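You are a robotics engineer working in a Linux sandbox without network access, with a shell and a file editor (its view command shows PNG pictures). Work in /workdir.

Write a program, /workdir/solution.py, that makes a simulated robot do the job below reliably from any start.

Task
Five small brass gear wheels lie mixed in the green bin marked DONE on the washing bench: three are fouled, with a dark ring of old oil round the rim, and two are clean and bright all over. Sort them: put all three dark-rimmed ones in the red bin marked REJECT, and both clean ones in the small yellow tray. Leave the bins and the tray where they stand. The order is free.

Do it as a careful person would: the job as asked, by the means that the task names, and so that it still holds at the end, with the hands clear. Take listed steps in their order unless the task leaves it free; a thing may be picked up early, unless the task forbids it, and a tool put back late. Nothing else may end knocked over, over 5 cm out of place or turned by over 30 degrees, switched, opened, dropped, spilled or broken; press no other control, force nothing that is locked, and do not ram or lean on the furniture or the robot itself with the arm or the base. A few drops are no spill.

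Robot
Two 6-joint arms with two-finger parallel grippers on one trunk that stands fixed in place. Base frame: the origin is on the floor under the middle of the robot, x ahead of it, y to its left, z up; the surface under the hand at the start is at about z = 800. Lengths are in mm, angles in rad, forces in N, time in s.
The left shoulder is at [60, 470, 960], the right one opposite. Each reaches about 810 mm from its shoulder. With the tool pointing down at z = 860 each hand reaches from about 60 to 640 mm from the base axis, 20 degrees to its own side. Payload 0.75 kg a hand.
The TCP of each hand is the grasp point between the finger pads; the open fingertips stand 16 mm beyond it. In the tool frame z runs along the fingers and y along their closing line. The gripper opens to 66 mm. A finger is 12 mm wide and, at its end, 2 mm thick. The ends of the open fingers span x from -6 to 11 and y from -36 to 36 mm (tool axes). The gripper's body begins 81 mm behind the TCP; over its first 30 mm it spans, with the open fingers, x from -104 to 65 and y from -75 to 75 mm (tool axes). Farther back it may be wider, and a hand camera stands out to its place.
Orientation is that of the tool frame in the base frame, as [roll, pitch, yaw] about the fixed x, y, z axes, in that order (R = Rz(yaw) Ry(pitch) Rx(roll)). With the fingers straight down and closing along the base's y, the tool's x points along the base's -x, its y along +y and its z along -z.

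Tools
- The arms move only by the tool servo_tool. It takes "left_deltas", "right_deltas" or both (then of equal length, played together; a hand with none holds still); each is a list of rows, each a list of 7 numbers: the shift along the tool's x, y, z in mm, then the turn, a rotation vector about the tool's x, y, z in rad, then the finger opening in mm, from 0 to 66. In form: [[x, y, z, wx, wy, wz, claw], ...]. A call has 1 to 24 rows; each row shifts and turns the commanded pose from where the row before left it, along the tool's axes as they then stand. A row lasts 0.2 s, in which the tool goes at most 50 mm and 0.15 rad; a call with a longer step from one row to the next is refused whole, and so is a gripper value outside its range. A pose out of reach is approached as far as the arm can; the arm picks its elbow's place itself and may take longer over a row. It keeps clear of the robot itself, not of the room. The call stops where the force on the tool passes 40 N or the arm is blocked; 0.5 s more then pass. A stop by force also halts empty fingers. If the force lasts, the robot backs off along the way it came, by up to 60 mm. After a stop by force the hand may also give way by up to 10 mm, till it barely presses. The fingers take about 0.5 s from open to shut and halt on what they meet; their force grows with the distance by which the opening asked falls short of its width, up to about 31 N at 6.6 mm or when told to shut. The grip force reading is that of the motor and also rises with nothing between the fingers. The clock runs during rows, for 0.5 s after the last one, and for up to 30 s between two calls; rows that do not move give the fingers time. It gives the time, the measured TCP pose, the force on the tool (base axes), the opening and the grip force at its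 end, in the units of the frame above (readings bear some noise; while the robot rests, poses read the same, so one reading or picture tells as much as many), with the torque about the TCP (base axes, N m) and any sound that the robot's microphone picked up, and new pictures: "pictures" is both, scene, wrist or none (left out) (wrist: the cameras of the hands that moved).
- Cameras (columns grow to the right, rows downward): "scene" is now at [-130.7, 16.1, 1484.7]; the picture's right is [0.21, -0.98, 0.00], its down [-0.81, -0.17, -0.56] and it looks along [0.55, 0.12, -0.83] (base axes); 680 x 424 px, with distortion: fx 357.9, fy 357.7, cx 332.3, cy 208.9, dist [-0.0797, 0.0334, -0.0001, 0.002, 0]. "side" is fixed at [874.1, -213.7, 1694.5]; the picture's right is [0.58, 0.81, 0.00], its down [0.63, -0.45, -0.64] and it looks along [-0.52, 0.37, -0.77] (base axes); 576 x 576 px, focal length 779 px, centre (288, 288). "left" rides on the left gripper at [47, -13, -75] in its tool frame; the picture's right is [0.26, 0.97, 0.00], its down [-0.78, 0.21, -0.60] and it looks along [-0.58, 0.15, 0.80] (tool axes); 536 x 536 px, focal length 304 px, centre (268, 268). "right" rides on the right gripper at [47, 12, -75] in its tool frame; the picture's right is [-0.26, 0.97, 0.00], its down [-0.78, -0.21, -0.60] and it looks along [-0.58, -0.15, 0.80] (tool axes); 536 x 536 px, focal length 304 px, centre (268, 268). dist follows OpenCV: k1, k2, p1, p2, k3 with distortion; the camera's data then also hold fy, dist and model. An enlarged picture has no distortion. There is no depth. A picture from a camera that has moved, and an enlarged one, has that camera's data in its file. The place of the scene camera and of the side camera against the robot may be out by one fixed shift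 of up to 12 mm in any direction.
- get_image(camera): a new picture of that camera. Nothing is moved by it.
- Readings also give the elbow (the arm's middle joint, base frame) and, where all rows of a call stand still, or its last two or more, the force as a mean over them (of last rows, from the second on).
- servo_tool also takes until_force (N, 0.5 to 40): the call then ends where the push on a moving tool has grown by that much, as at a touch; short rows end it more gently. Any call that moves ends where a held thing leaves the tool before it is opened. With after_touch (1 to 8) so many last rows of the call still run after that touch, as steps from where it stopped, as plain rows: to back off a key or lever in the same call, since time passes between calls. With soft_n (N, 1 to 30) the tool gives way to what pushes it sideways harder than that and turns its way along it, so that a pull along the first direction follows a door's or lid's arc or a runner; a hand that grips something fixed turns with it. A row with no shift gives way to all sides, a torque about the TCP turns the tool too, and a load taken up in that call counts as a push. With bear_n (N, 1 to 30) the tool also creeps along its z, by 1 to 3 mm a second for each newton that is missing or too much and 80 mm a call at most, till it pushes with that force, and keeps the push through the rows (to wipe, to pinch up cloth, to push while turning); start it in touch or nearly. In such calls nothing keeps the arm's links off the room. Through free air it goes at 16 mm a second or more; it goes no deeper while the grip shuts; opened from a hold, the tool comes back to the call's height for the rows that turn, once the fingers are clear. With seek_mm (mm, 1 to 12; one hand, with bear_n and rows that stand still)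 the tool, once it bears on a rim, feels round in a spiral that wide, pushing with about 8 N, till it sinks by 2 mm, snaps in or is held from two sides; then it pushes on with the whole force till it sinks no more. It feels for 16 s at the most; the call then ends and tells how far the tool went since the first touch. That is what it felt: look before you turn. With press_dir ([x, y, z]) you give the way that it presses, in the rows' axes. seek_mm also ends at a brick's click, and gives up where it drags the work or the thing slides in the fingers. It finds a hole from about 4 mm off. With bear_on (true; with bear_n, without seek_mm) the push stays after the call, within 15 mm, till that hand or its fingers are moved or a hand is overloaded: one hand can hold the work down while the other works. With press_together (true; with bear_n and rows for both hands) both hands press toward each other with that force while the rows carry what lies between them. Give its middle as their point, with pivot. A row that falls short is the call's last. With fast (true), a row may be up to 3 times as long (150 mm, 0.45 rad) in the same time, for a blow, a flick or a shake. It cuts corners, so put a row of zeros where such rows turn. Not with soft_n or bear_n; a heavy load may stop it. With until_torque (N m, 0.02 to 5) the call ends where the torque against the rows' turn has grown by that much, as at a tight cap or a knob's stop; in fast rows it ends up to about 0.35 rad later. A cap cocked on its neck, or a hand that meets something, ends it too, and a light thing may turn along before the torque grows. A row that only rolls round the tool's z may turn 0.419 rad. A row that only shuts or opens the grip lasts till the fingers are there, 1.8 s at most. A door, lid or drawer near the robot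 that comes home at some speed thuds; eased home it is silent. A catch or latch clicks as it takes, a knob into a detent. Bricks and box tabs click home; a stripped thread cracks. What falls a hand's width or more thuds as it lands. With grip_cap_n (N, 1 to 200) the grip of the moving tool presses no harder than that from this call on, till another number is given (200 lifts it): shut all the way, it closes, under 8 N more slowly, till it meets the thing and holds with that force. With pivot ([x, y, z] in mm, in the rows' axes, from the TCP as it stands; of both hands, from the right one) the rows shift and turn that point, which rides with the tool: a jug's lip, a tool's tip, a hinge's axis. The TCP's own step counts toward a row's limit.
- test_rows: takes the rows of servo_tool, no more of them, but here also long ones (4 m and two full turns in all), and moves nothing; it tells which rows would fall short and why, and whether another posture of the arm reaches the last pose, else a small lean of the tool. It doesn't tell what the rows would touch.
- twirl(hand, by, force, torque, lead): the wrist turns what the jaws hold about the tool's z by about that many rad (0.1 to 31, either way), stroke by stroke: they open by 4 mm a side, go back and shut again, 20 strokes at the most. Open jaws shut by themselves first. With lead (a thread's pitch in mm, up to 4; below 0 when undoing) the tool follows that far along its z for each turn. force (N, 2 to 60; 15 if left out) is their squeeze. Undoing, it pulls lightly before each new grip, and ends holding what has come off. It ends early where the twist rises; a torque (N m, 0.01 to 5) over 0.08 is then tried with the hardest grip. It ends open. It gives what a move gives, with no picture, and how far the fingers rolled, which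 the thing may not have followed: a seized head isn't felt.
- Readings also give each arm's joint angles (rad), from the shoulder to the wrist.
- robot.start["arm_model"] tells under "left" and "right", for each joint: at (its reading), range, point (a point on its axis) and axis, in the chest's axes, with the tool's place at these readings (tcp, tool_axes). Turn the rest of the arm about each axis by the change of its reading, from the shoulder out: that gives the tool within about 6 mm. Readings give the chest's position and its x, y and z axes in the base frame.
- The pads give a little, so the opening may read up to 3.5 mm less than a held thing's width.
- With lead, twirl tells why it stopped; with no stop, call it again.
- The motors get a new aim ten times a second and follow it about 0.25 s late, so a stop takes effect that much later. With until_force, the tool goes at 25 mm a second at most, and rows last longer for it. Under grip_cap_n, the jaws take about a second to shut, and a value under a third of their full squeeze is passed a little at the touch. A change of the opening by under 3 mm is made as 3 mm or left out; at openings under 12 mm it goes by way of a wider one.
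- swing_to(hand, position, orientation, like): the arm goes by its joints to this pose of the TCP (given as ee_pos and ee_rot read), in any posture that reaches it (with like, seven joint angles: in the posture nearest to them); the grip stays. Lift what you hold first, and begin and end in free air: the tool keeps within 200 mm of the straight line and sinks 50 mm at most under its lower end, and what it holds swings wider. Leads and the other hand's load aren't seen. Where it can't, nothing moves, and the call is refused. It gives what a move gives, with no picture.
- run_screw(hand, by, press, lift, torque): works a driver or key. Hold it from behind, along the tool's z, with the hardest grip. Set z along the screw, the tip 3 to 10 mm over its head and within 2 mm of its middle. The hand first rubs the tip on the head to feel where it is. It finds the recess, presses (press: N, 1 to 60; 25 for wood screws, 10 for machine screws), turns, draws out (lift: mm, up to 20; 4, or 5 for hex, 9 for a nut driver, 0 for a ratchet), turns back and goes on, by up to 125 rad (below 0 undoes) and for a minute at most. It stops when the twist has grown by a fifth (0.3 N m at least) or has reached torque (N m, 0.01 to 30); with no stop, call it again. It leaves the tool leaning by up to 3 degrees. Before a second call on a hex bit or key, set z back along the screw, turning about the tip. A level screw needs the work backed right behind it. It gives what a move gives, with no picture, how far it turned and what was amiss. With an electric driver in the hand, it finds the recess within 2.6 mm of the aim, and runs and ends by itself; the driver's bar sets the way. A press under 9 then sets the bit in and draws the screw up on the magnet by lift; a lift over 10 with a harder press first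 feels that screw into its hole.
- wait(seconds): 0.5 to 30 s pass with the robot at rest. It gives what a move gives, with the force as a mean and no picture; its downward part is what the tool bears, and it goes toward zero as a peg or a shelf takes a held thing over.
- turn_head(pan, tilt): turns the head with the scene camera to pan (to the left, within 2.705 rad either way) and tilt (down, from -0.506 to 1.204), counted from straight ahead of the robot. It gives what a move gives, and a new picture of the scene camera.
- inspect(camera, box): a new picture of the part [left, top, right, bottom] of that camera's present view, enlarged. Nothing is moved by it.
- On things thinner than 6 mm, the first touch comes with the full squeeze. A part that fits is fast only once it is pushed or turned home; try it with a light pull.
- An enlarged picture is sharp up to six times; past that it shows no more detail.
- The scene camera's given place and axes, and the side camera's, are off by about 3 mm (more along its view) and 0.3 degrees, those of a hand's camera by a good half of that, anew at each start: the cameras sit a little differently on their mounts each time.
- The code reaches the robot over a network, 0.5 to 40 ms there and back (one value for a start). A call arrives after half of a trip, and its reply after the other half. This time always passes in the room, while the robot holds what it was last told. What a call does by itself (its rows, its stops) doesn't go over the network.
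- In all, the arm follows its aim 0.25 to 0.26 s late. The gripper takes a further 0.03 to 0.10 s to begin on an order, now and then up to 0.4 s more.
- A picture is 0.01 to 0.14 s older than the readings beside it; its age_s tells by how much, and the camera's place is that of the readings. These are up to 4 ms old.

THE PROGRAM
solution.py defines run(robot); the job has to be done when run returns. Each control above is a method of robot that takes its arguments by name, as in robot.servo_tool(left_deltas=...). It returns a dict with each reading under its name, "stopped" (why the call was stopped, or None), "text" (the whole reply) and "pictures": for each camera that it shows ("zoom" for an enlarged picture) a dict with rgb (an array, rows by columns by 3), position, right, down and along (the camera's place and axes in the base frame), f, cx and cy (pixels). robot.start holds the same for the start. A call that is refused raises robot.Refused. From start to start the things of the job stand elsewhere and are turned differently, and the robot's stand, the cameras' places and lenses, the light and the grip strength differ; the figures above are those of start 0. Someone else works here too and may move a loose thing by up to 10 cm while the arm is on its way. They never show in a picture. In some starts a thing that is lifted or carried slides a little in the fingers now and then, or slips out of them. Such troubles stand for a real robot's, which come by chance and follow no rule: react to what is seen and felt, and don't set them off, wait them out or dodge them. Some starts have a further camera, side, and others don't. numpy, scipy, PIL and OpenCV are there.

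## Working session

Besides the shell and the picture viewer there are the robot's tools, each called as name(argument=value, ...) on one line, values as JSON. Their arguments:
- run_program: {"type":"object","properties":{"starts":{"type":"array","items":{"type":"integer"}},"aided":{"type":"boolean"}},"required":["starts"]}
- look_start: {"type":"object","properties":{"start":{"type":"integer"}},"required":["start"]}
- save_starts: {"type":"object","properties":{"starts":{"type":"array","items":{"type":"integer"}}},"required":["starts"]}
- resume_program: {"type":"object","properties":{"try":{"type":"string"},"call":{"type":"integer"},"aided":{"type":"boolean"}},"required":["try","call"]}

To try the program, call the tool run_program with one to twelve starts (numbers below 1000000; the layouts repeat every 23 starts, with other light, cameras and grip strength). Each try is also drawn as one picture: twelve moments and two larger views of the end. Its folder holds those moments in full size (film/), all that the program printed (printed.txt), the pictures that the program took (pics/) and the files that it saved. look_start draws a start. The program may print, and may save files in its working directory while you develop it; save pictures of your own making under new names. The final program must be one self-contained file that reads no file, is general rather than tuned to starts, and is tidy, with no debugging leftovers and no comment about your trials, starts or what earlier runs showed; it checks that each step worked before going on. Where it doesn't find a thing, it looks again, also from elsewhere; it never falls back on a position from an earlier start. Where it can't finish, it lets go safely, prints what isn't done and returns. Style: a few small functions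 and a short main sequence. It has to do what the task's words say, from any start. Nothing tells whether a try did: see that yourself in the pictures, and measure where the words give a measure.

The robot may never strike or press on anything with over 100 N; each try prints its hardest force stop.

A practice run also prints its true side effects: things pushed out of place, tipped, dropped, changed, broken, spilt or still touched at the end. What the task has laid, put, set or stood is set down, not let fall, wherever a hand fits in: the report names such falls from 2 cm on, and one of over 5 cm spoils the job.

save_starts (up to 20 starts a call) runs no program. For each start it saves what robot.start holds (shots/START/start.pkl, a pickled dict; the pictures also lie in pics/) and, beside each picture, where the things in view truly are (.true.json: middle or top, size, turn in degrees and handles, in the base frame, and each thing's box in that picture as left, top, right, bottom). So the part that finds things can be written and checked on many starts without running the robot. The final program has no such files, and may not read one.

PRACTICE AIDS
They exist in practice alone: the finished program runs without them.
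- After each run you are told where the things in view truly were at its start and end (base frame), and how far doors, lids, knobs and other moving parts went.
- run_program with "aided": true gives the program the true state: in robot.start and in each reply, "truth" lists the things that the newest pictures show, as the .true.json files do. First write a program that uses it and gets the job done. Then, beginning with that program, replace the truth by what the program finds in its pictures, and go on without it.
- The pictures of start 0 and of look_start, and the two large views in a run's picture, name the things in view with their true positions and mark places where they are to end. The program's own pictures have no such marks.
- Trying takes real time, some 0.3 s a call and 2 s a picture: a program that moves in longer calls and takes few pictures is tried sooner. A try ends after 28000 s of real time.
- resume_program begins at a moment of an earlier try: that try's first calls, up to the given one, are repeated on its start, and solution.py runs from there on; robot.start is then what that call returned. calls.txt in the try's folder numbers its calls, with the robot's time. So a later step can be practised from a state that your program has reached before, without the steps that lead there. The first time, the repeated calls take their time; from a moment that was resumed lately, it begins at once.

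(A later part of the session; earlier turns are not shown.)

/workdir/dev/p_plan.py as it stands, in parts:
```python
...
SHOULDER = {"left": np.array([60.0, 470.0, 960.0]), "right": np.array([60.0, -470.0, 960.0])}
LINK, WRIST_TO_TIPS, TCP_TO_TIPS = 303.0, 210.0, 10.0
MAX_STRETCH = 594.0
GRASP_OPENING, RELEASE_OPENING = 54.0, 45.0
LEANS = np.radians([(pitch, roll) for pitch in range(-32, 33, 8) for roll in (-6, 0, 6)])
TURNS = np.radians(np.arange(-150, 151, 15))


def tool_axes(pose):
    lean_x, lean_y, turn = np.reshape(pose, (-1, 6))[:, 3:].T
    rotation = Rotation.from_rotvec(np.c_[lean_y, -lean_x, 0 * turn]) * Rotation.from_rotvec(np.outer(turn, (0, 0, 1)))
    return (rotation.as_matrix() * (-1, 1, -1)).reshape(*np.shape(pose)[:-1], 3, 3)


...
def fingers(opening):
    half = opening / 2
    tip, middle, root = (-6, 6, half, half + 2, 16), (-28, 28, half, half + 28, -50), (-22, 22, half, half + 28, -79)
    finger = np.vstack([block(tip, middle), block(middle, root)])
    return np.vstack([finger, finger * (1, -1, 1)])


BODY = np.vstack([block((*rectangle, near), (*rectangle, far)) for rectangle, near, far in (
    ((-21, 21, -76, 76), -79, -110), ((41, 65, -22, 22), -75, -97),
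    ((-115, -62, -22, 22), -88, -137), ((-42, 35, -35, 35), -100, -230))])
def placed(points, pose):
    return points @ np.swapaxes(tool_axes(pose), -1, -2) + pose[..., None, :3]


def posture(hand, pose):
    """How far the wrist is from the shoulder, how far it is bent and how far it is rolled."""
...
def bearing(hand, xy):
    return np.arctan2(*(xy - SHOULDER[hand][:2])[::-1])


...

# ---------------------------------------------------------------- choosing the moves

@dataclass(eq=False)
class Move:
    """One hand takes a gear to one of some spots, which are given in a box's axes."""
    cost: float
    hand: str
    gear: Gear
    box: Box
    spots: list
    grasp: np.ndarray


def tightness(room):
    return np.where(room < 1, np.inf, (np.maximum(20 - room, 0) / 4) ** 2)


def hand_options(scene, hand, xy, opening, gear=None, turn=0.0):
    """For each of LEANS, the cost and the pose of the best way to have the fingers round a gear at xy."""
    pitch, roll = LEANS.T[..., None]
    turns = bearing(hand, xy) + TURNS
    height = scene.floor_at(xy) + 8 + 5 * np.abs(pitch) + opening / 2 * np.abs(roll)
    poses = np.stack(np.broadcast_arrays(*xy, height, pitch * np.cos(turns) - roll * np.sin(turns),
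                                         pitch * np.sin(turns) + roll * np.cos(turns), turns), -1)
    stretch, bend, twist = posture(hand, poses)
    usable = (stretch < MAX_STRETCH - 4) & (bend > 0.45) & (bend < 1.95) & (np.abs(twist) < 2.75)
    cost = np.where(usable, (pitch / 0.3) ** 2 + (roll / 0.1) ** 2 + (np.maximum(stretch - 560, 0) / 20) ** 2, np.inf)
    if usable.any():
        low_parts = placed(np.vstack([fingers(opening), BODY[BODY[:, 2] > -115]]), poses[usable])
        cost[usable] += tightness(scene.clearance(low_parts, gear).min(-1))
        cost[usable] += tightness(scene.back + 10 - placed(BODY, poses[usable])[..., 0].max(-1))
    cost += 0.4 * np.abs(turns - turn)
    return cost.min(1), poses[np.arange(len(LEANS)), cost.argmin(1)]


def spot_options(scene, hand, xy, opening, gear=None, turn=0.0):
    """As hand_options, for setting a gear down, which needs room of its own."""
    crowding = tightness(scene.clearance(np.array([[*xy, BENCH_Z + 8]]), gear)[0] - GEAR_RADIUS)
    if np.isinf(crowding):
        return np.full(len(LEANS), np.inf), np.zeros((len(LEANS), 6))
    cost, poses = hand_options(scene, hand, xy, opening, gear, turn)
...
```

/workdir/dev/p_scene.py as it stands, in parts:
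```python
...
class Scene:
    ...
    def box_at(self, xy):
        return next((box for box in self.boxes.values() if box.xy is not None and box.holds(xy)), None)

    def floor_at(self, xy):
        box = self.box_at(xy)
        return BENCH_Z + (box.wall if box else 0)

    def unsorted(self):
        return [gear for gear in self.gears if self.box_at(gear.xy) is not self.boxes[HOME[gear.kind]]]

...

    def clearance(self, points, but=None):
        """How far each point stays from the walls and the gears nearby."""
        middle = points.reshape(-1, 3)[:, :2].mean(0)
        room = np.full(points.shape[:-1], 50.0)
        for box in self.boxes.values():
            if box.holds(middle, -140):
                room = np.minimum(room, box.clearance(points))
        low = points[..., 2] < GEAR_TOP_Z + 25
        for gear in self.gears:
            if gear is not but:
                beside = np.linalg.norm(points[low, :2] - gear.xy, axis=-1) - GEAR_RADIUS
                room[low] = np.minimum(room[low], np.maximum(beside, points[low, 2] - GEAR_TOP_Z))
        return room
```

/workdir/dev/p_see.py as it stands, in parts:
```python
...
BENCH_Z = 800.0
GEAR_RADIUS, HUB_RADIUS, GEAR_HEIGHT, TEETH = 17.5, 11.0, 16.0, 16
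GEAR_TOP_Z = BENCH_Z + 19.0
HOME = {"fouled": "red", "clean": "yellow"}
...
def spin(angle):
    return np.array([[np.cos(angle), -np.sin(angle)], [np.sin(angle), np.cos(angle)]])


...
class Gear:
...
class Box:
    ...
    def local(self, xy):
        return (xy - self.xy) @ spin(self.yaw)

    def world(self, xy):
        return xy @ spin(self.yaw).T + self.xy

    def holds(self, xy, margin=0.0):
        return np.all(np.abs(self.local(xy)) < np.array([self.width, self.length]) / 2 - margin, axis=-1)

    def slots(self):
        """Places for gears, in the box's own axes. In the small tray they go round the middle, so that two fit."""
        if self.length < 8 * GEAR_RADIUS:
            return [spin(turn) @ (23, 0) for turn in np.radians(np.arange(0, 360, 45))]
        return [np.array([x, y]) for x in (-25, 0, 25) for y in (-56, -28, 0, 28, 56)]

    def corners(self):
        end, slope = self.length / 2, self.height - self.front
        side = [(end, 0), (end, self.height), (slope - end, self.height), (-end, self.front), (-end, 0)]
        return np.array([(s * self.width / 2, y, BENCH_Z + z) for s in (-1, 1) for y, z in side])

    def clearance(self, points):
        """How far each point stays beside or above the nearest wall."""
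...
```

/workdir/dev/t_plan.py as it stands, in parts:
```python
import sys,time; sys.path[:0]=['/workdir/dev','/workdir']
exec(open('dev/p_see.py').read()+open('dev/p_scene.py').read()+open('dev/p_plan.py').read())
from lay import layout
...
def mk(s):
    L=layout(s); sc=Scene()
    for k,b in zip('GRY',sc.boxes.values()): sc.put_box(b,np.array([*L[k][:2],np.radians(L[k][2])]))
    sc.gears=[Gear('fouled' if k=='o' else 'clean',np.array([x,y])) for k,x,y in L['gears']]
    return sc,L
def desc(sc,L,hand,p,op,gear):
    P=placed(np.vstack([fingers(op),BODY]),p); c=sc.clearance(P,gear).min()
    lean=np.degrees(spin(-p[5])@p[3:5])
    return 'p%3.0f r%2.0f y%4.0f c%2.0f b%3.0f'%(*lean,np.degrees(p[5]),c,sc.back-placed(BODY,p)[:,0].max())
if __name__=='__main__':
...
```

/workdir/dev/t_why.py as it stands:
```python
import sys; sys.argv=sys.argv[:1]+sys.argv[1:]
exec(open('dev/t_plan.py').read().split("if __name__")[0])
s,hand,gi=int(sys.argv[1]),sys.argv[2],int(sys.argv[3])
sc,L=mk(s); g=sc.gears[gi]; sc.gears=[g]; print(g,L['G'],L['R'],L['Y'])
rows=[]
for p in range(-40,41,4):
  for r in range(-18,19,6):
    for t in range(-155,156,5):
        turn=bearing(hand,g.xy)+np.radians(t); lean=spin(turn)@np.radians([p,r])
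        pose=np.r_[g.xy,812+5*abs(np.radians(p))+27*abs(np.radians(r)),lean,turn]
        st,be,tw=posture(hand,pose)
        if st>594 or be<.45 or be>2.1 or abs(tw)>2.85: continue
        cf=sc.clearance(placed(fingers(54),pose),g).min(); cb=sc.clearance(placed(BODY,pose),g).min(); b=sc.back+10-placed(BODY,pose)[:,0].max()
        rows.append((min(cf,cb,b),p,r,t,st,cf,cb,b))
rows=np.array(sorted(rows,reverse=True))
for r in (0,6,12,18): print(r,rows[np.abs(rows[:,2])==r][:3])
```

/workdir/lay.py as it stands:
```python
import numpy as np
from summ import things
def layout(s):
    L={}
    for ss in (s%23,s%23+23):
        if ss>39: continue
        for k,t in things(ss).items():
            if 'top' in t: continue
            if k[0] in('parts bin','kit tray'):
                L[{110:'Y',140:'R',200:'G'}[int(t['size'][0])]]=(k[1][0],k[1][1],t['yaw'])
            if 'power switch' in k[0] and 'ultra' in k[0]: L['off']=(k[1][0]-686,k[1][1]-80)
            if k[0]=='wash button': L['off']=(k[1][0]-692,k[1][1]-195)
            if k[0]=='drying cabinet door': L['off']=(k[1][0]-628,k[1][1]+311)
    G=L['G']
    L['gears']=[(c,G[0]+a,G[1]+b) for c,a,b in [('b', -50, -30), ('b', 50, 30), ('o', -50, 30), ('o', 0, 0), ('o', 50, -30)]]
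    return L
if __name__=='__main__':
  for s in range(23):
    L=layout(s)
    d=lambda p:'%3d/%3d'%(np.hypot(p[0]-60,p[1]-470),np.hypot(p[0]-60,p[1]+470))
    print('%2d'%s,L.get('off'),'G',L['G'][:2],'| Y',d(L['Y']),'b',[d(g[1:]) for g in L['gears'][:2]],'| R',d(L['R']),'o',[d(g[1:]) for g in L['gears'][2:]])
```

```bash
cd /workdir; python3 dev/t_plan.py v 2 1 7 18 22 | cut -c1-110; python3 dev/t_why.py 18 right 2; python3 dev/t_why.py 2 left 4
```

```text
2 l f [455. 168.] 3 p  0 r 0 y 113 c15 b 88 -> r [427. 365.] p  0 r 0 y  89 c20 b118
2 l f [505. 138.] 4 p  8 r-0 y   8 c16 b 14 -> r [479. 345.] p  0 r 0 y -17 c14 b 25
2 l f [555. 108.] 37 p 16 r 6 y -66 c19 b  8 -> r [392. 352.] p 16 r 6 y-155 c 6 b134
2 l c [455. 108.] 39 p  8 r-0 y -88 c23 b 90 -> B [406. -66.] p 16 r 0 y -57 c19 b151
2 r c [406. -66.] 27 p-16 r 0 y -11 c26 b 62 -> y [602. -62.] p-32 r 0 y 187 c 4 b  6
2 lfR 3 | lfR 4 | lfR 37 | lcB 39 | rcY 27 | STUCK 10.1s
1 l f [405. -58.] 10 p-16 r-6 y  93 c10 b100 -> r [366. 139.] p -8 r-0 y  -2 c20 b 70
1 r c [ 405. -118.] 18 p-16 r-6 y  31 c20 b 31 -> y [ 524. -330.] p-24 r 0 y 152 c 6 b 15
1 r f [455. -88.] 18 p  8 r 0 y  -1 c19 b 15 -> g [400. -44.] p  8 r-0 y  81 c20 b 95
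1 l f [400. -44.] 10 p -8 r-6 y  93 c13 b104 -> r [380. 193.] p  0 r 0 y  79 c14 b113
1 r c [505. -58.] 28 p 16 r-6 y  58 c16 b 13 -> y [ 498. -297.] p  0 r-6 y 112 c 8 b  4
1 r f [ 505. -118.] 51 p 16 r 6 y -67 c22 b  7 -> g [400. -44.] p  8 r-0 y  81 c20 b 95
1 l f [400. -44.] 40 p -8 r-6 y  93 c13 b104 -> r [335. 118.] p-16 r-6 y   8 c 6 b 85
1 lfR 10 | rcY 18 | rfG 18 | lfR 10 | rcY 28 | rfG 51 | lfR 40 12.8s
7 r c [ 455. -227.] 14 p  8 r-0 y-118 c16 b 81 -> y [ 449. -446.] p  8 r-0 y-116 c 9 b 87
7 r c [ 555. -167.] 17 p 16 r-6 y  61 c15 b 11 -> y [ 473. -406.] p  8 r-0 y  54 c 9 b 71
7 r f [ 505. -197.] 20 p  8 r 0 y -43 c18 b 28 -> r [484.  26.] p 24 r 6 y  34 c 5 b 63
7 r f [ 455. -167.] 20 p 16 r 0 y  97 c24 b 84 -> r [446.  66.] p 24 r 6 y  39 c 5 b102
7 rcY 14 | rcY 17 | rfR 20 | rfR 20 | STUCK 4.6s
18 r c [ 455. -132.] 15 p  0 r 0 y-109 c15 b 87 -> y [ 530. -362.] p -8 r 0 y-122 c 9 b 23
18 r c [555. -72.] 18 p 16 r-6 y  54 c15 b  9 -> y [ 502. -400.] p  8 r-0 y-126 c 9 b 35
18 rcY 15 | rcY 18 | STUCK 4.9s
22 l f [455. 129.] 3 p  0 r 0 y-176 c15 b 50 -> r [372. 360.] p  0 r 0 y-109 c20 b120
22 l f [405. 159.] 3 p  0 r 0 y  78 c20 b 87 -> r [428. 362.] p  0 r 0 y  -1 c14 b 28
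22 l f [505.  99.] 37 p 24 r 6 y -70 c18 b 10 -> r [345. 333.] p 24 r 6 y-146 c 7 b112
22 l c [405.  99.] 58 p  8 r-0 y -77 c19 b 90 -> B [356. -88.] p 16 r 0 y -62 c27 b150
22 r c [356. -88.] 47 p -8 r-0 y   7 c33 b 79 -> y [536. -66.] p-16 r 6 y 190 c 1 b -5
22 lfR 3 | lfR 3 | lfR 37 | lcB 58 | rcY 47 | STUCK 11.9s
Gear(kind='fouled', xy=array([455., -72.])) (505.0, -102.0, -90.0) (430.0, 150.0, -180.0) (516.0, -381.0, 144.0)
0 [[ 30.  20.   0.  80. 555.  30.  31.  79.]
 [ 29.  20.   0.  75. 549.  29.  31.  80.]
 [ 27.  20.   0.  70. 543.  27.  28.  81.]]
6 [[ 32.  20.   6.  70. 564.  33.  32.  72.]
 [ 32.  16.   6.  65. 562.  32.  35.  76.]
 [ 32.  16.   6.  60. 557.  32.  34.  78.]]
12 [[ 34.  16.  12.  60. 577.  37.  34.  68.]
 [ 34.  16.  12.  55. 570.  38.  34.  70.]
 [ 34.  16.  12.  50. 564.  37.  34.  73.]]
18 [[ 33.  20.  18.  60. 590.  38.  33.  46.]
 [ 32.  16.  18.  45. 575.  41.  32.  66.]
 [ 32.  16.  18.  40. 567.  38.  32.  67.]]
Gear(kind='fouled', xy=array([555., 108.])) (505.0, 138.0, -90.0) (453.0, 355.0, -111.0) (581.0, -70.0, -114.0)
0 [[ 21.  28.   0. -20. 523.  32.  21.  26.]
 [ 21.  24.   0. -20. 536.  30.  22.  21.]
 [ 21.  28.   0. -25. 527.  29.  21.  21.]]
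6 [[ 30.  24.   6. -20. 528.  30.  31.  31.]
 [ 29.  28.   6. -20. 515.  33.  29.  35.]
 [ 29.  28.   6. -15. 514.  29.  29.  34.]]
12 [[ 31.  20.  12. -30. 533.  32.  34.  31.]
 [ 30.  24.  12. -25. 521.  30.  33.  37.]
 [ 30.  24.  12. -30. 521.  35.  30.  33.]]
18 [[ 34.  20.  18. -35. 521.  34.  34.  39.]
 [ 32.  20.  18. -40. 521.  40.  32.  36.]
 [ 32.  24.  18. -30. 511.  32.  34.  44.]]
```

```bash
cd /workdir; cat > dev/t_map.py <<'E'
import sys
exec(open('dev/t_plan.py').read().split("if __name__")[0])
def best(sc,hand,xy,op,pitches=range(-40,41,4),rolls=(-6,0,6),dt=7.5,ms=590,lift=0):
    p,r,t=np.meshgrid(np.radians(pitches),np.radians(rolls),bearing(hand,xy)+np.radians(np.arange(-157.5,158,dt)),indexing='ij'); p,r,t=p.ravel(),r.ravel(),t.ravel()
    poses=np.c_[np.tile(xy,(len(p),1)),sc.floor_at(xy)+8+lift+5*abs(p)+op/2*abs(r),p*np.cos(t)-r*np.sin(t),p*np.sin(t)+r*np.cos(t),t]
    st,be,tw=posture(hand,poses); ok=(st<ms)&(be>.45)&(be<2.1)&(abs(tw)<2.8)
    if not ok.any(): return -99,None
    poses=poses[ok]
    c=sc.clearance(placed(np.vstack([fingers(op),BODY[BODY[:,2]>-115]]),poses)).min(-1)
    c=np.minimum(c,sc.back+10-placed(BODY,poses)[...,0].max(-1))
    c=np.minimum(c,sc.clearance(np.array([[*xy,808.]]))[0]-17.5)
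    return c.max(),np.degrees([p[ok][c.argmax()],r[ok][c.argmax()],t[ok][c.argmax()]])
if __name__=='__main__':
  s=int(sys.argv[1]); sc,L=mk(s); sc.gears=[]; G=np.array(L['G'][:2]); hand=sys.argv[2]; op=float(sys.argv[4]); kw=eval('dict(%s)'%(sys.argv[5] if len(sys.argv)>5 else ''))
  b=sc.boxes[sys.argv[3]]; print(s,hand,b.colour,b.xy,np.degrees(b.yaw))
  if b.colour=='green': xs=np.arange(-60,61,15); ys=np.arange(-100,-20,15)
  elif b.colour=='red': xs=np.arange(-40,41,20); ys=np.arange(-66,67,22)
  else: xs=ys=np.arange(-28,29,14)
  for y in ys: print('%4d'%y,' '.join('%3.0f'%best(sc,hand,b.world(np.array([x,y])),op,**kw)[0] for x in xs))
E
python3 dev/t_map.py 18 left green 52;  python3 dev/t_map.py 18 left green 52 "rolls=(-12,-6,0,6,12)"; python3 dev/t_map.py 7 right red 42; python3 dev/t_map.py 7 right red 42 "rolls=(-18,-12,-6,0,6,12,18)"; python3 dev/t_map.py 22 right yellow 42;  python3 dev/t_map.py 22 right yellow 42 "rolls=(-18,-12,-6,0,6,12,18)"
```

```text
18 left green [ 505. -102.] -90.0
-100  -2  -1  -1  -1  -1  -2  -2  -2  -2
 -85  -2  -0   3   0  -1  -1  -1  -2 -99
 -70  -2   2   4   5   3   1   1  -2 -99
 -55  -2   1   3   7   1   4   6 -99 -99
 -40  -2  -2   2  -0  -1   2   5 -99 -99
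 -25  -2  -2  -1  -1  -2   5 -99 -99 -99
18 left green [ 505. -102.] -90.0
-100  -2  -0   0  -0  -1  -1  -2  -2  -2
 -85  -2  -0   3   5   1   2   0  -1  -2
 -70  -0   4   4   5   3   4   4   2 -99
 -55  -2   6   3   7   1   6   7 -99 -99
 -40  -2   1   2   2   0   5   8 -99 -99
 -25  -2  -2   1  -1  -1   8 -99 -99 -99
7 right red [465.  46.] 43.0
 -66  -2   1   2   0  -0
 -44  -2   4   8   8   4
 -22  -2   2   8   8   2
   0  -2   1   7   5   0
  22  -2  -0   7   6   1
  44  -2   1   5  -0   0
  66  -2  -1  -2  -1  -2
7 right red [465.  46.] 43.0
 -66  -2   4   5   3   3
 -44  -2   4   8  11   4
 -22  -1   6   9  10   3
   0  -1   4   9   9   1
  22  -1   4   7   9   1
  44  -1   4   5   6   1
  66  -2   2   1   0  -2
22 right yellow [557. -57.] 112.0
 -28  -8  -2   1  -2  -2
 -14  -1   4   3   1  -2
   0   1   5   4   1  -2
  14  -1   4   4   2  -2
  28  -1   0  -0   0  -1
22 right yellow [557. -57.] 112.0
 -28  -2   0   3   1  -2
 -14   0   4   3   1  -2
   0   1   5   4   3  -1
  14   0   5   4   2  -1
  28   0   1   1   1  -1
```

```bash
cd /workdir; python3 dev/t_map.py 7 right red 42 "lift=12,ms=596"; python3 dev/t_map.py 18 right red 42 "lift=12,ms=596,pitches=range(-52,53,4)"; python3 dev/t_map.py 22 right yellow 42 "lift=12,ms=596";  python3 dev/t_map.py 18 left green 48 "ms=598,lift=1"; python3 dev/t_map.py 7 left green 48 "ms=598,lift=1"
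```

```text
7 right red [465.  46.] 43.0
 -66   1   3   4   4   5
 -44  -0  11  15  16   8
 -22  -1   8  16  16   8
   0  -1   8  16  16   5
  22  -1   5  16  16   5
  44  -1   5  13   7   5
  66  -2  -1   2   5   4
18 right red [430. 150.] -180.0
 -66 -99 -99 -99 -99  -3
 -44 -99 -99  -3  -3  -3
 -22  -2   1   0  -1  -3
   0  -1  -2  -1  -1  -2
  22  -1   2   3   2  -1
  44  -2  -1   0  -1  -0
  66  -2  -1  -1  -1  -2
22 right yellow [557. -57.] 112.0
 -28  -8  -2   2   1  -2
 -14   1   9   7   4  -2
   0   1   9   8   4  -2
  14   1   8   9   5  -2
  28  -1   4   5   3  -1
18 left green [ 505. -102.] -90.0
-100  -2  -1   0  -1  -1  -2  -2  -3  -2
 -85   0   2   6   3   1  -1   0  -2  -2
 -70  -2   6   7   5   6   3   4  -1 -99
 -55  -2   1   9   7   3   5   7   1 -99
 -40  -2   0   3   1   1   5  10 -99 -99
 -25  -2  -2   1   1  -1   5 -99 -99 -99
7 left green [ 505. -197.] -90.0
-100  -3  -3  -3 -99 -99 -99 -99 -99 -99
 -85  -3  -2  -3 -99 -99 -99 -99 -99 -99
 -70  -2  -2 -99 -99 -99 -99 -99 -99 -99
 -55  -3 -99 -99 -99 -99 -99 -99 -99 -99
 -40  -3 -99 -99 -99 -99 -99 -99 -99 -99
 -25 -99 -99 -99 -99 -99 -99 -99 -99 -99
```

look_start(start=18)

```text
t: 0.0
left_ee_pos: [287.3, 40.8, 1055.2]
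left_ee_rot: [3.129, -0.005, 3.14]
left_contact_force: [-0.7, -0.2, -1.3]
left_torque: [-0.02, -0.07, -0.01]
left_gripper_width: 65.9
left_grasp_force: 0.1
left_joint angles: [1.084, 0.49, 0.0, 0.885, 0.0, 1.78, 1.082]
left_elbow: [151.0, 298.9, 1197.1]
right_ee_pos: [380.8, -271.6, 1057.0]
right_ee_rot: [-3.138, -0.009, 3.141]
right_contact_force: [-0.4, 0.5, 0.2]
right_torque: [-0.02, 0.05, -0.01]
right_gripper_width: 65.9
right_grasp_force: 0.0
right_joint angles: [0.553, 0.065, 0.0, 1.501, 0.002, 1.585, 0.552]
right_elbow: [126.9, -428.0, 1255.1]
chest position: [0.1, 0.1, 959.9]
chest axes: [[1.0, 0.0, 0.0], [0.0, 1.0, 0.0], [0.0, 0.0, 1.0]]
head pan, tilt: [0.065, 0.864]
pictures: runs/006_start18/pics/000_scene.png, runs/006_start18/pics/000_right.png, runs/006_start18/pics/000_left.png, runs/006_start18/pics/000_side.png
```

View /workdir/runs/006_start18/pics/000_side.png

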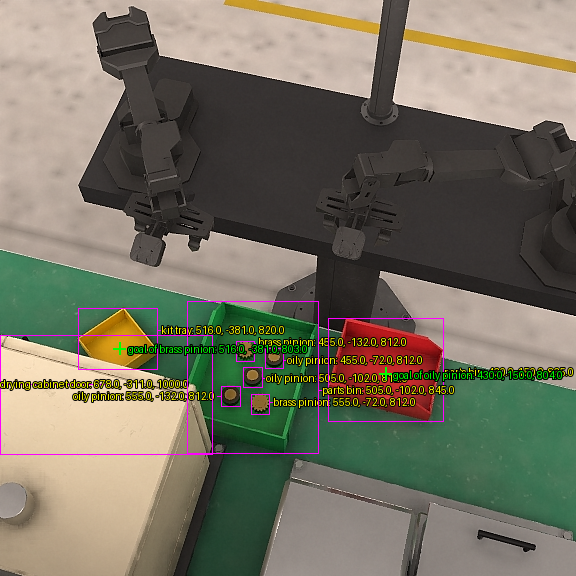

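```bash
cd /workdir; python3 - <<'E'
s=open('dev/p_plan.py').read()
s=s[:s.index("# ---------------------------------------------------------------- choosing the moves")]
s=s.replace('''MAX_STRETCH = 594.0
GRASP_OPENING, RELEASE_OPENING = 54.0, 45.0
LEANS = np.radians([(pitch, roll) for pitch in range(-32, 33, 8) for roll in (-6, 0, 6)])
TURNS = np.radians(np.arange(-150, 151, 15))
''','''MAX_STRETCH = 597.0
GRASP_OPENING, RELEASE_OPENING = 51.0, 42.0
''')
s=s.replace("    return np.arctan2(*(xy - SHOULDER[hand][:2])[::-1])","    return np.arctan2(xy[..., 1] - SHOULDER[hand][1], xy[..., 0] - SHOULDER[hand][0])")
s+='''# ---------------------------------------------------------------- choosing the moves

HOPELESS = 110.0


def tightness(room):
    return (np.maximum(18 - room, 0) / 4) ** 2 + 20 * np.maximum(2 - room, 0)


def best_pose(scene, hand, spots, gear=None, like=None, extra=lambda poses: 0):
    """The cost and the pose of the best way to have the fingers round `gear`, or to set a gear down near a spot.

    It tries many poses, then ever finer changes of the best. `like` is a pose to stay close to.
    """
    opening, most_lift, wander = (GRASP_OPENING, 3, 0) if gear else (RELEASE_OPENING, 12, 2.5)
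    low_parts = np.vstack([fingers(opening), BODY[BODY[:, 2] > -115]])
    limits = np.array([np.inf, np.inf, most_lift, 0.65, 0.11 if gear else 0.2, 2.7])

    def rate(trials):
        x, y, lift, pitch, roll, turn = trials.T
        turn = turn + bearing(hand, trials)
        z = scene.floor_at(trials[:, :2]) + 8 + np.abs(lift) + 5 * np.abs(pitch) + opening / 2 * np.abs(roll)
        poses = np.c_[x, y, z, pitch * np.cos(turn) - roll * np.sin(turn), pitch * np.sin(turn) + roll * np.cos(turn), turn]
        stretch, bend, twist = posture(hand, poses)
        usable = np.flatnonzero((stretch < MAX_STRETCH - 4) & (bend > 0.45) & (bend < 1.95) & (np.abs(twist) < 2.75))[:1200]
        cost = (pitch / np.where(pitch > 0, 0.35, 0.2)) ** 2 + (roll / 0.08) ** 2 + (4 * lift / most_lift) ** 2
        cost += (np.maximum(stretch - 555, 0) / 20) ** 2 + 0.1 * twist ** 2 + extra(poses)
        if like is not None:
            cost += np.abs(turn - like[5])
        trials, poses, cost = trials[usable], poses[usable], cost[usable]
        cost += tightness(scene.clearance(placed(low_parts, poses), gear).min(-1))
        cost += tightness(scene.back + 10 - placed(BODY, poses)[..., 0].max(-1))
        cost += 0 if gear else tightness(scene.clearance(poses[:, :3] * (1, 1, 0)) - GEAR_RADIUS)
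        best = np.argsort(cost)[:25]
        return trials[best], poses[best], cost[best]

    random = np.random.default_rng(0)
    trials = np.c_[random.choice(spots, 12000), random.uniform(-1, 1, (12000, 4)) * limits[2:]]
    for scale in (1.0, 0.8, 0.6, 0.4, 0.25, 0):
        trials, poses, cost = rate(trials)
        if not len(trials):
            return np.inf, None
        changes = random.normal(size=(12, *trials.shape)) * scale * (wander, wander, most_lift / 3, 0.08, 0.04, 0.15)
        trials = np.clip(np.vstack([trials, *(trials + changes)]), -limits, limits)
    return cost[0], poses[0]


def tool_lean(pose):
    return tool_axes(pose)[..., 2, :2]


def best_release(scene, hand, spots, grasp, like):
    """As best_pose; the gear should come down about as level as it was taken."""
    return best_pose(scene, hand, spots, None, like,
                     lambda poses: (np.linalg.norm(tool_lean(poses) - tool_lean(grasp), axis=-1) / 0.3) ** 3)


def relay_spot(scene):
    """The cost and the place of the best spot, in the green bin or on the bench by it, that both hands can reach."""
    def farness(points):
        return sum((np.maximum(np.linalg.norm(points[:, :2] - s[:2], axis=1) - 590, 0) / 30) ** 2 for s in SHOULDER.values())

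    spots = np.array([(x, y) for x in np.arange(scene.back - 212, scene.back - 70, 12) for y in range(-156, 157, 12)])
    free = scene.clearance(np.c_[spots, np.zeros(len(spots))]) > GEAR_RADIUS + 12
    spots = spots[free & (farness(spots) < 12) & ~scene.boxes["red"].holds(spots) & ~scene.boxes["yellow"].holds(spots)]
    options = [(np.inf, None)]
    for hand in SHOULDER if len(spots) else []:
        _, pose = best_pose(scene, hand, spots, Gear("", None), extra=farness)
        if pose is not None:
            options.append((sum(best_pose(scene, either, [pose[:2]], Gear("", None))[0] for either in SHOULDER), pose[:2]))
    return min(options, key=lambda option: option[0])


def next_move(scene):
    """The easiest move (hand, gear, box, spots in the box's axes): a gear goes home, or to where the other hand can take it."""
    gears, green = scene.unsorted(), scene.boxes["green"]
    grasps = {(hand, gear): best_pose(scene, hand, [gear.xy], gear)[0] for hand in SHOULDER for gear in gears}
    homes = {kind: scene.boxes[HOME[kind]] for kind in {gear.kind for gear in gears}}
    releases = {(hand, kind): best_pose(scene, hand, box.world(box.slots()))[0] for hand in SHOULDER for kind, box in homes.items()}
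    moves = [(cost + releases[hand, gear.kind], hand, gear, homes[gear.kind], homes[gear.kind].slots())
             for (hand, gear), cost in grasps.items()]
    if min(move[0] for move in moves) > 15:
        detour, spot = relay_spot(scene)
        other = {"left": "right", "right": "left"}
        moves += [(cost + detour + 8 + releases[other[hand], gear.kind], hand, gear, green, green.local(spot[None]))
                  for (hand, gear), cost in grasps.items() if spot is not None]
    return min(moves, key=lambda move: move[0])
'''
open('dev/p_plan.py','w').write(s)
s=open('dev/p_see.py').read()
a=s.index("    def slots(self):"); b=s.index("    def corners(self):")
s=s[:a]+'''    def slots(self):
        """Places for a gear, in the box's own axes, that leave room for the others."""
        if self.width == self.length:
            return np.array([spin(turn) @ (22, 0) for turn in np.radians(np.arange(0, 360, 15))])
        return np.array([(x, y) for x in range(-30, 31, 10) for y in (-50, 0, 50)])

'''+s[b:]
open('dev/p_see.py','w').write(s)
s=open('dev/p_scene.py').read()
s=s.replace('''        box = self.box_at(xy)
        return BENCH_Z + (box.wall if box else 0)
''','''        return BENCH_Z + sum(box.wall * box.holds(xy) for box in self.boxes.values())
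''')
a=s.index("    def clearance(self, points, but=None):")
s=s[:a]+'''    def clearance(self, points, but=None):
        """How far each point stays from the walls and the gears; a gear may be passed more closely than a wall."""
        room = np.full(points.shape[:-1], 50.0)
        for box in self.boxes.values():
            near = box.holds(points[..., :2], -40) & (points[..., 2] < BENCH_Z + box.height + 20)
            room[near] = np.minimum(room[near], box.clearance(points[near]))
        low = points[..., 2] < GEAR_TOP_Z + 15
        for gear in self.gears:
            if gear is not but:
                beside = np.linalg.norm(points[low][:, :2] - gear.xy, axis=-1) - GEAR_RADIUS
                room[low] = np.minimum(room[low], 1.5 * np.maximum(beside, points[low][:, 2] - GEAR_TOP_Z))
        return room
'''
s=s.replace("room[low] = np.minimum(room[low], 1.5 * np.maximum(beside, points[low][:, 2] - GEAR_TOP_Z))","room[low] = np.minimum(room[low], 3 + np.maximum(beside, points[low][:, 2] - GEAR_TOP_Z))")
open('dev/p_scene.py','w').write(s)
s=open('dev/t_plan.py').read()
a=s.index("if __name__")
s=s[:a].replace("'p%3.0f r%2.0f y%4.0f c%2.0f b%3.0f'%(*lean,","'z%2.0f p%3.0f r%2.0f y%4.0f c%2.0f b%3.0f'%(p[2]-800,*lean,")+'''if __name__=='__main__':
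  for s in map(int,sys.argv[2:]):
    sc,L=mk(s); out=[]; t=time.time()
    for n in range(12):
        if not sc.unsorted(): break
        cost,hand,gear,box,spots=next_move(sc)
        if np.isinf(cost): out.append('STUCK'); break
        c1,grasp=best_pose(sc,hand,[gear.xy],gear)
        a=desc(sc,L,hand,grasp,GRASP_OPENING,gear); sc.gears.remove(gear)
        c2,p=best_release(sc,hand,box.world(spots),grasp,None)
        b=desc(sc,L,hand,p,RELEASE_OPENING,None)
        box=sc.box_at(p[:2])
        if sys.argv[1]=='v': print(s,hand[0],gear.kind[0],gear.xy,'%.0f'%c1,a,'->',box.colour[0] if box else 'B',box.local(p[:2]) if box else p[:2],'%.0f'%c2,b)
        out.append('%s%s%s %.0f+%.0f'%(hand[0],gear.kind[0],box.colour[0].upper() if box else 'B',c1,c2))
        sc.gears.append(Gear(gear.kind,p[:2]))
    print(s,' | '.join(out),'%.0fs'%(time.time()-t))
'''
open('dev/t_plan.py','w').write(s)
E
(python3 dev/t_plan.py s $(seq 0 11) > /tmp/a.txt &  python3 dev/t_plan.py s $(seq 12 22) > /tmp/b.txt; wait); cat /tmp/a.txt /tmp/b.txt
```

```text
0 lfR 0+0 | lfR 0+0 | lfR 1+2 | rcY 13+3 | lcB 1+4 | rcY 0+8 17s
1 lfR 6+1 | rfR 0+8 | rcY 0+7 | rfG 2+0 | lfR 7+2 | rcY 1+19 24s
2 lfR 0+0 | lfR 0+0 | lfR 1+1 | lcB 0+3 | rcY 0+20 | lcB 2+1 | rcY 0+29 22s
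3 lfR 0+0 | lfR 0+1 | lfR 1+4 | lcB 0+3 | rcY 0+2 | lcB 2+5 | rcY 0+9 19s
4 rcY 1+3 | rfR 0+4 | rfR 0+4 | rfR 1+5 | rcY 1+8 14s
5 lfR 0+0 | lfR 0+1 | lfR 1+1 | lcY 0+14 | lcY 1+20 15s
6 lfR 0+0 | lfR 0+1 | lfR 1+1 | lcY 0+12 | lcY 1+22 16s
7 rcY 1+2 | rfR 0+6 | rfR 0+8 | rcY 1+7 | rfR 1+17 18s
8 lfR 0+0 | lfR 0+1 | lfR 1+1 | lcY 0+10 | lcY 1+18 18s
9 lfR 0+0 | lfR 0+0 | lfR 1+1 | lcY 0+8 | lcB 1+0 | rcY 0+9 17s
10 lfR 2+0 | lfR 4+1 | rcY 3+3 | lfR 6+2 | rcY 6+11 13s
11 lfR 0+0 | lfR 0+0 | lfR 1+1 | rcY 4+4 | rcY 6+30 16s
12 lfR 0+0 | lfR 0+1 | lfR 1+2 | lcY 0+4 | lcY 1+14 14s
13 rcY 1+2 | lfR 6+1 | rcY 3+9 | rfG 1+0 | lfR 6+1 | rfG 5+2 | lfR 6+2 23s
14 lfR 0+0 | lfR 0+2 | lfR 1+1 | lcY 0+4 | lcY 1+16 17s
15 rcY 1+2 | rfR 0+6 | rcY 1+7 | rfR 0+16 | rfR 1+28 16s
16 rfR 0+3 | rfR 0+7 | rcY 0+6 | rfR 1+12 | rcY 1+22 15s
17 rcY 1+4 | rfR 0+6 | rfR 0+8 | rfR 1+10 | rcY 1+23 15s
18 rcY 1+2 | rcY 2+8 | lfR 15+2 | rfG 0+0 | lfR 17+1 | rfG 3+1 | lfR 19+1 28s
19 rfR 0+0 | rfR 0+2 | rfR 1+2 | rcY 0+7 | rcY 1+35 17s
20 lfR 0+0 | lfR 0+0 | lfR 1+3 | rcY 4+3 | rcY 7+9 17s
21 rcY 1+3 | lfR 5+1 | lfR 7+2 | lfR 7+2 | rcY 1+18 17s
22 lfR 0+0 | lfR 0+0 | lfR 1+1 | lcB 0+1 | rcY 0+26 | lcB 1+1 | rcY 0+56 23s
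```

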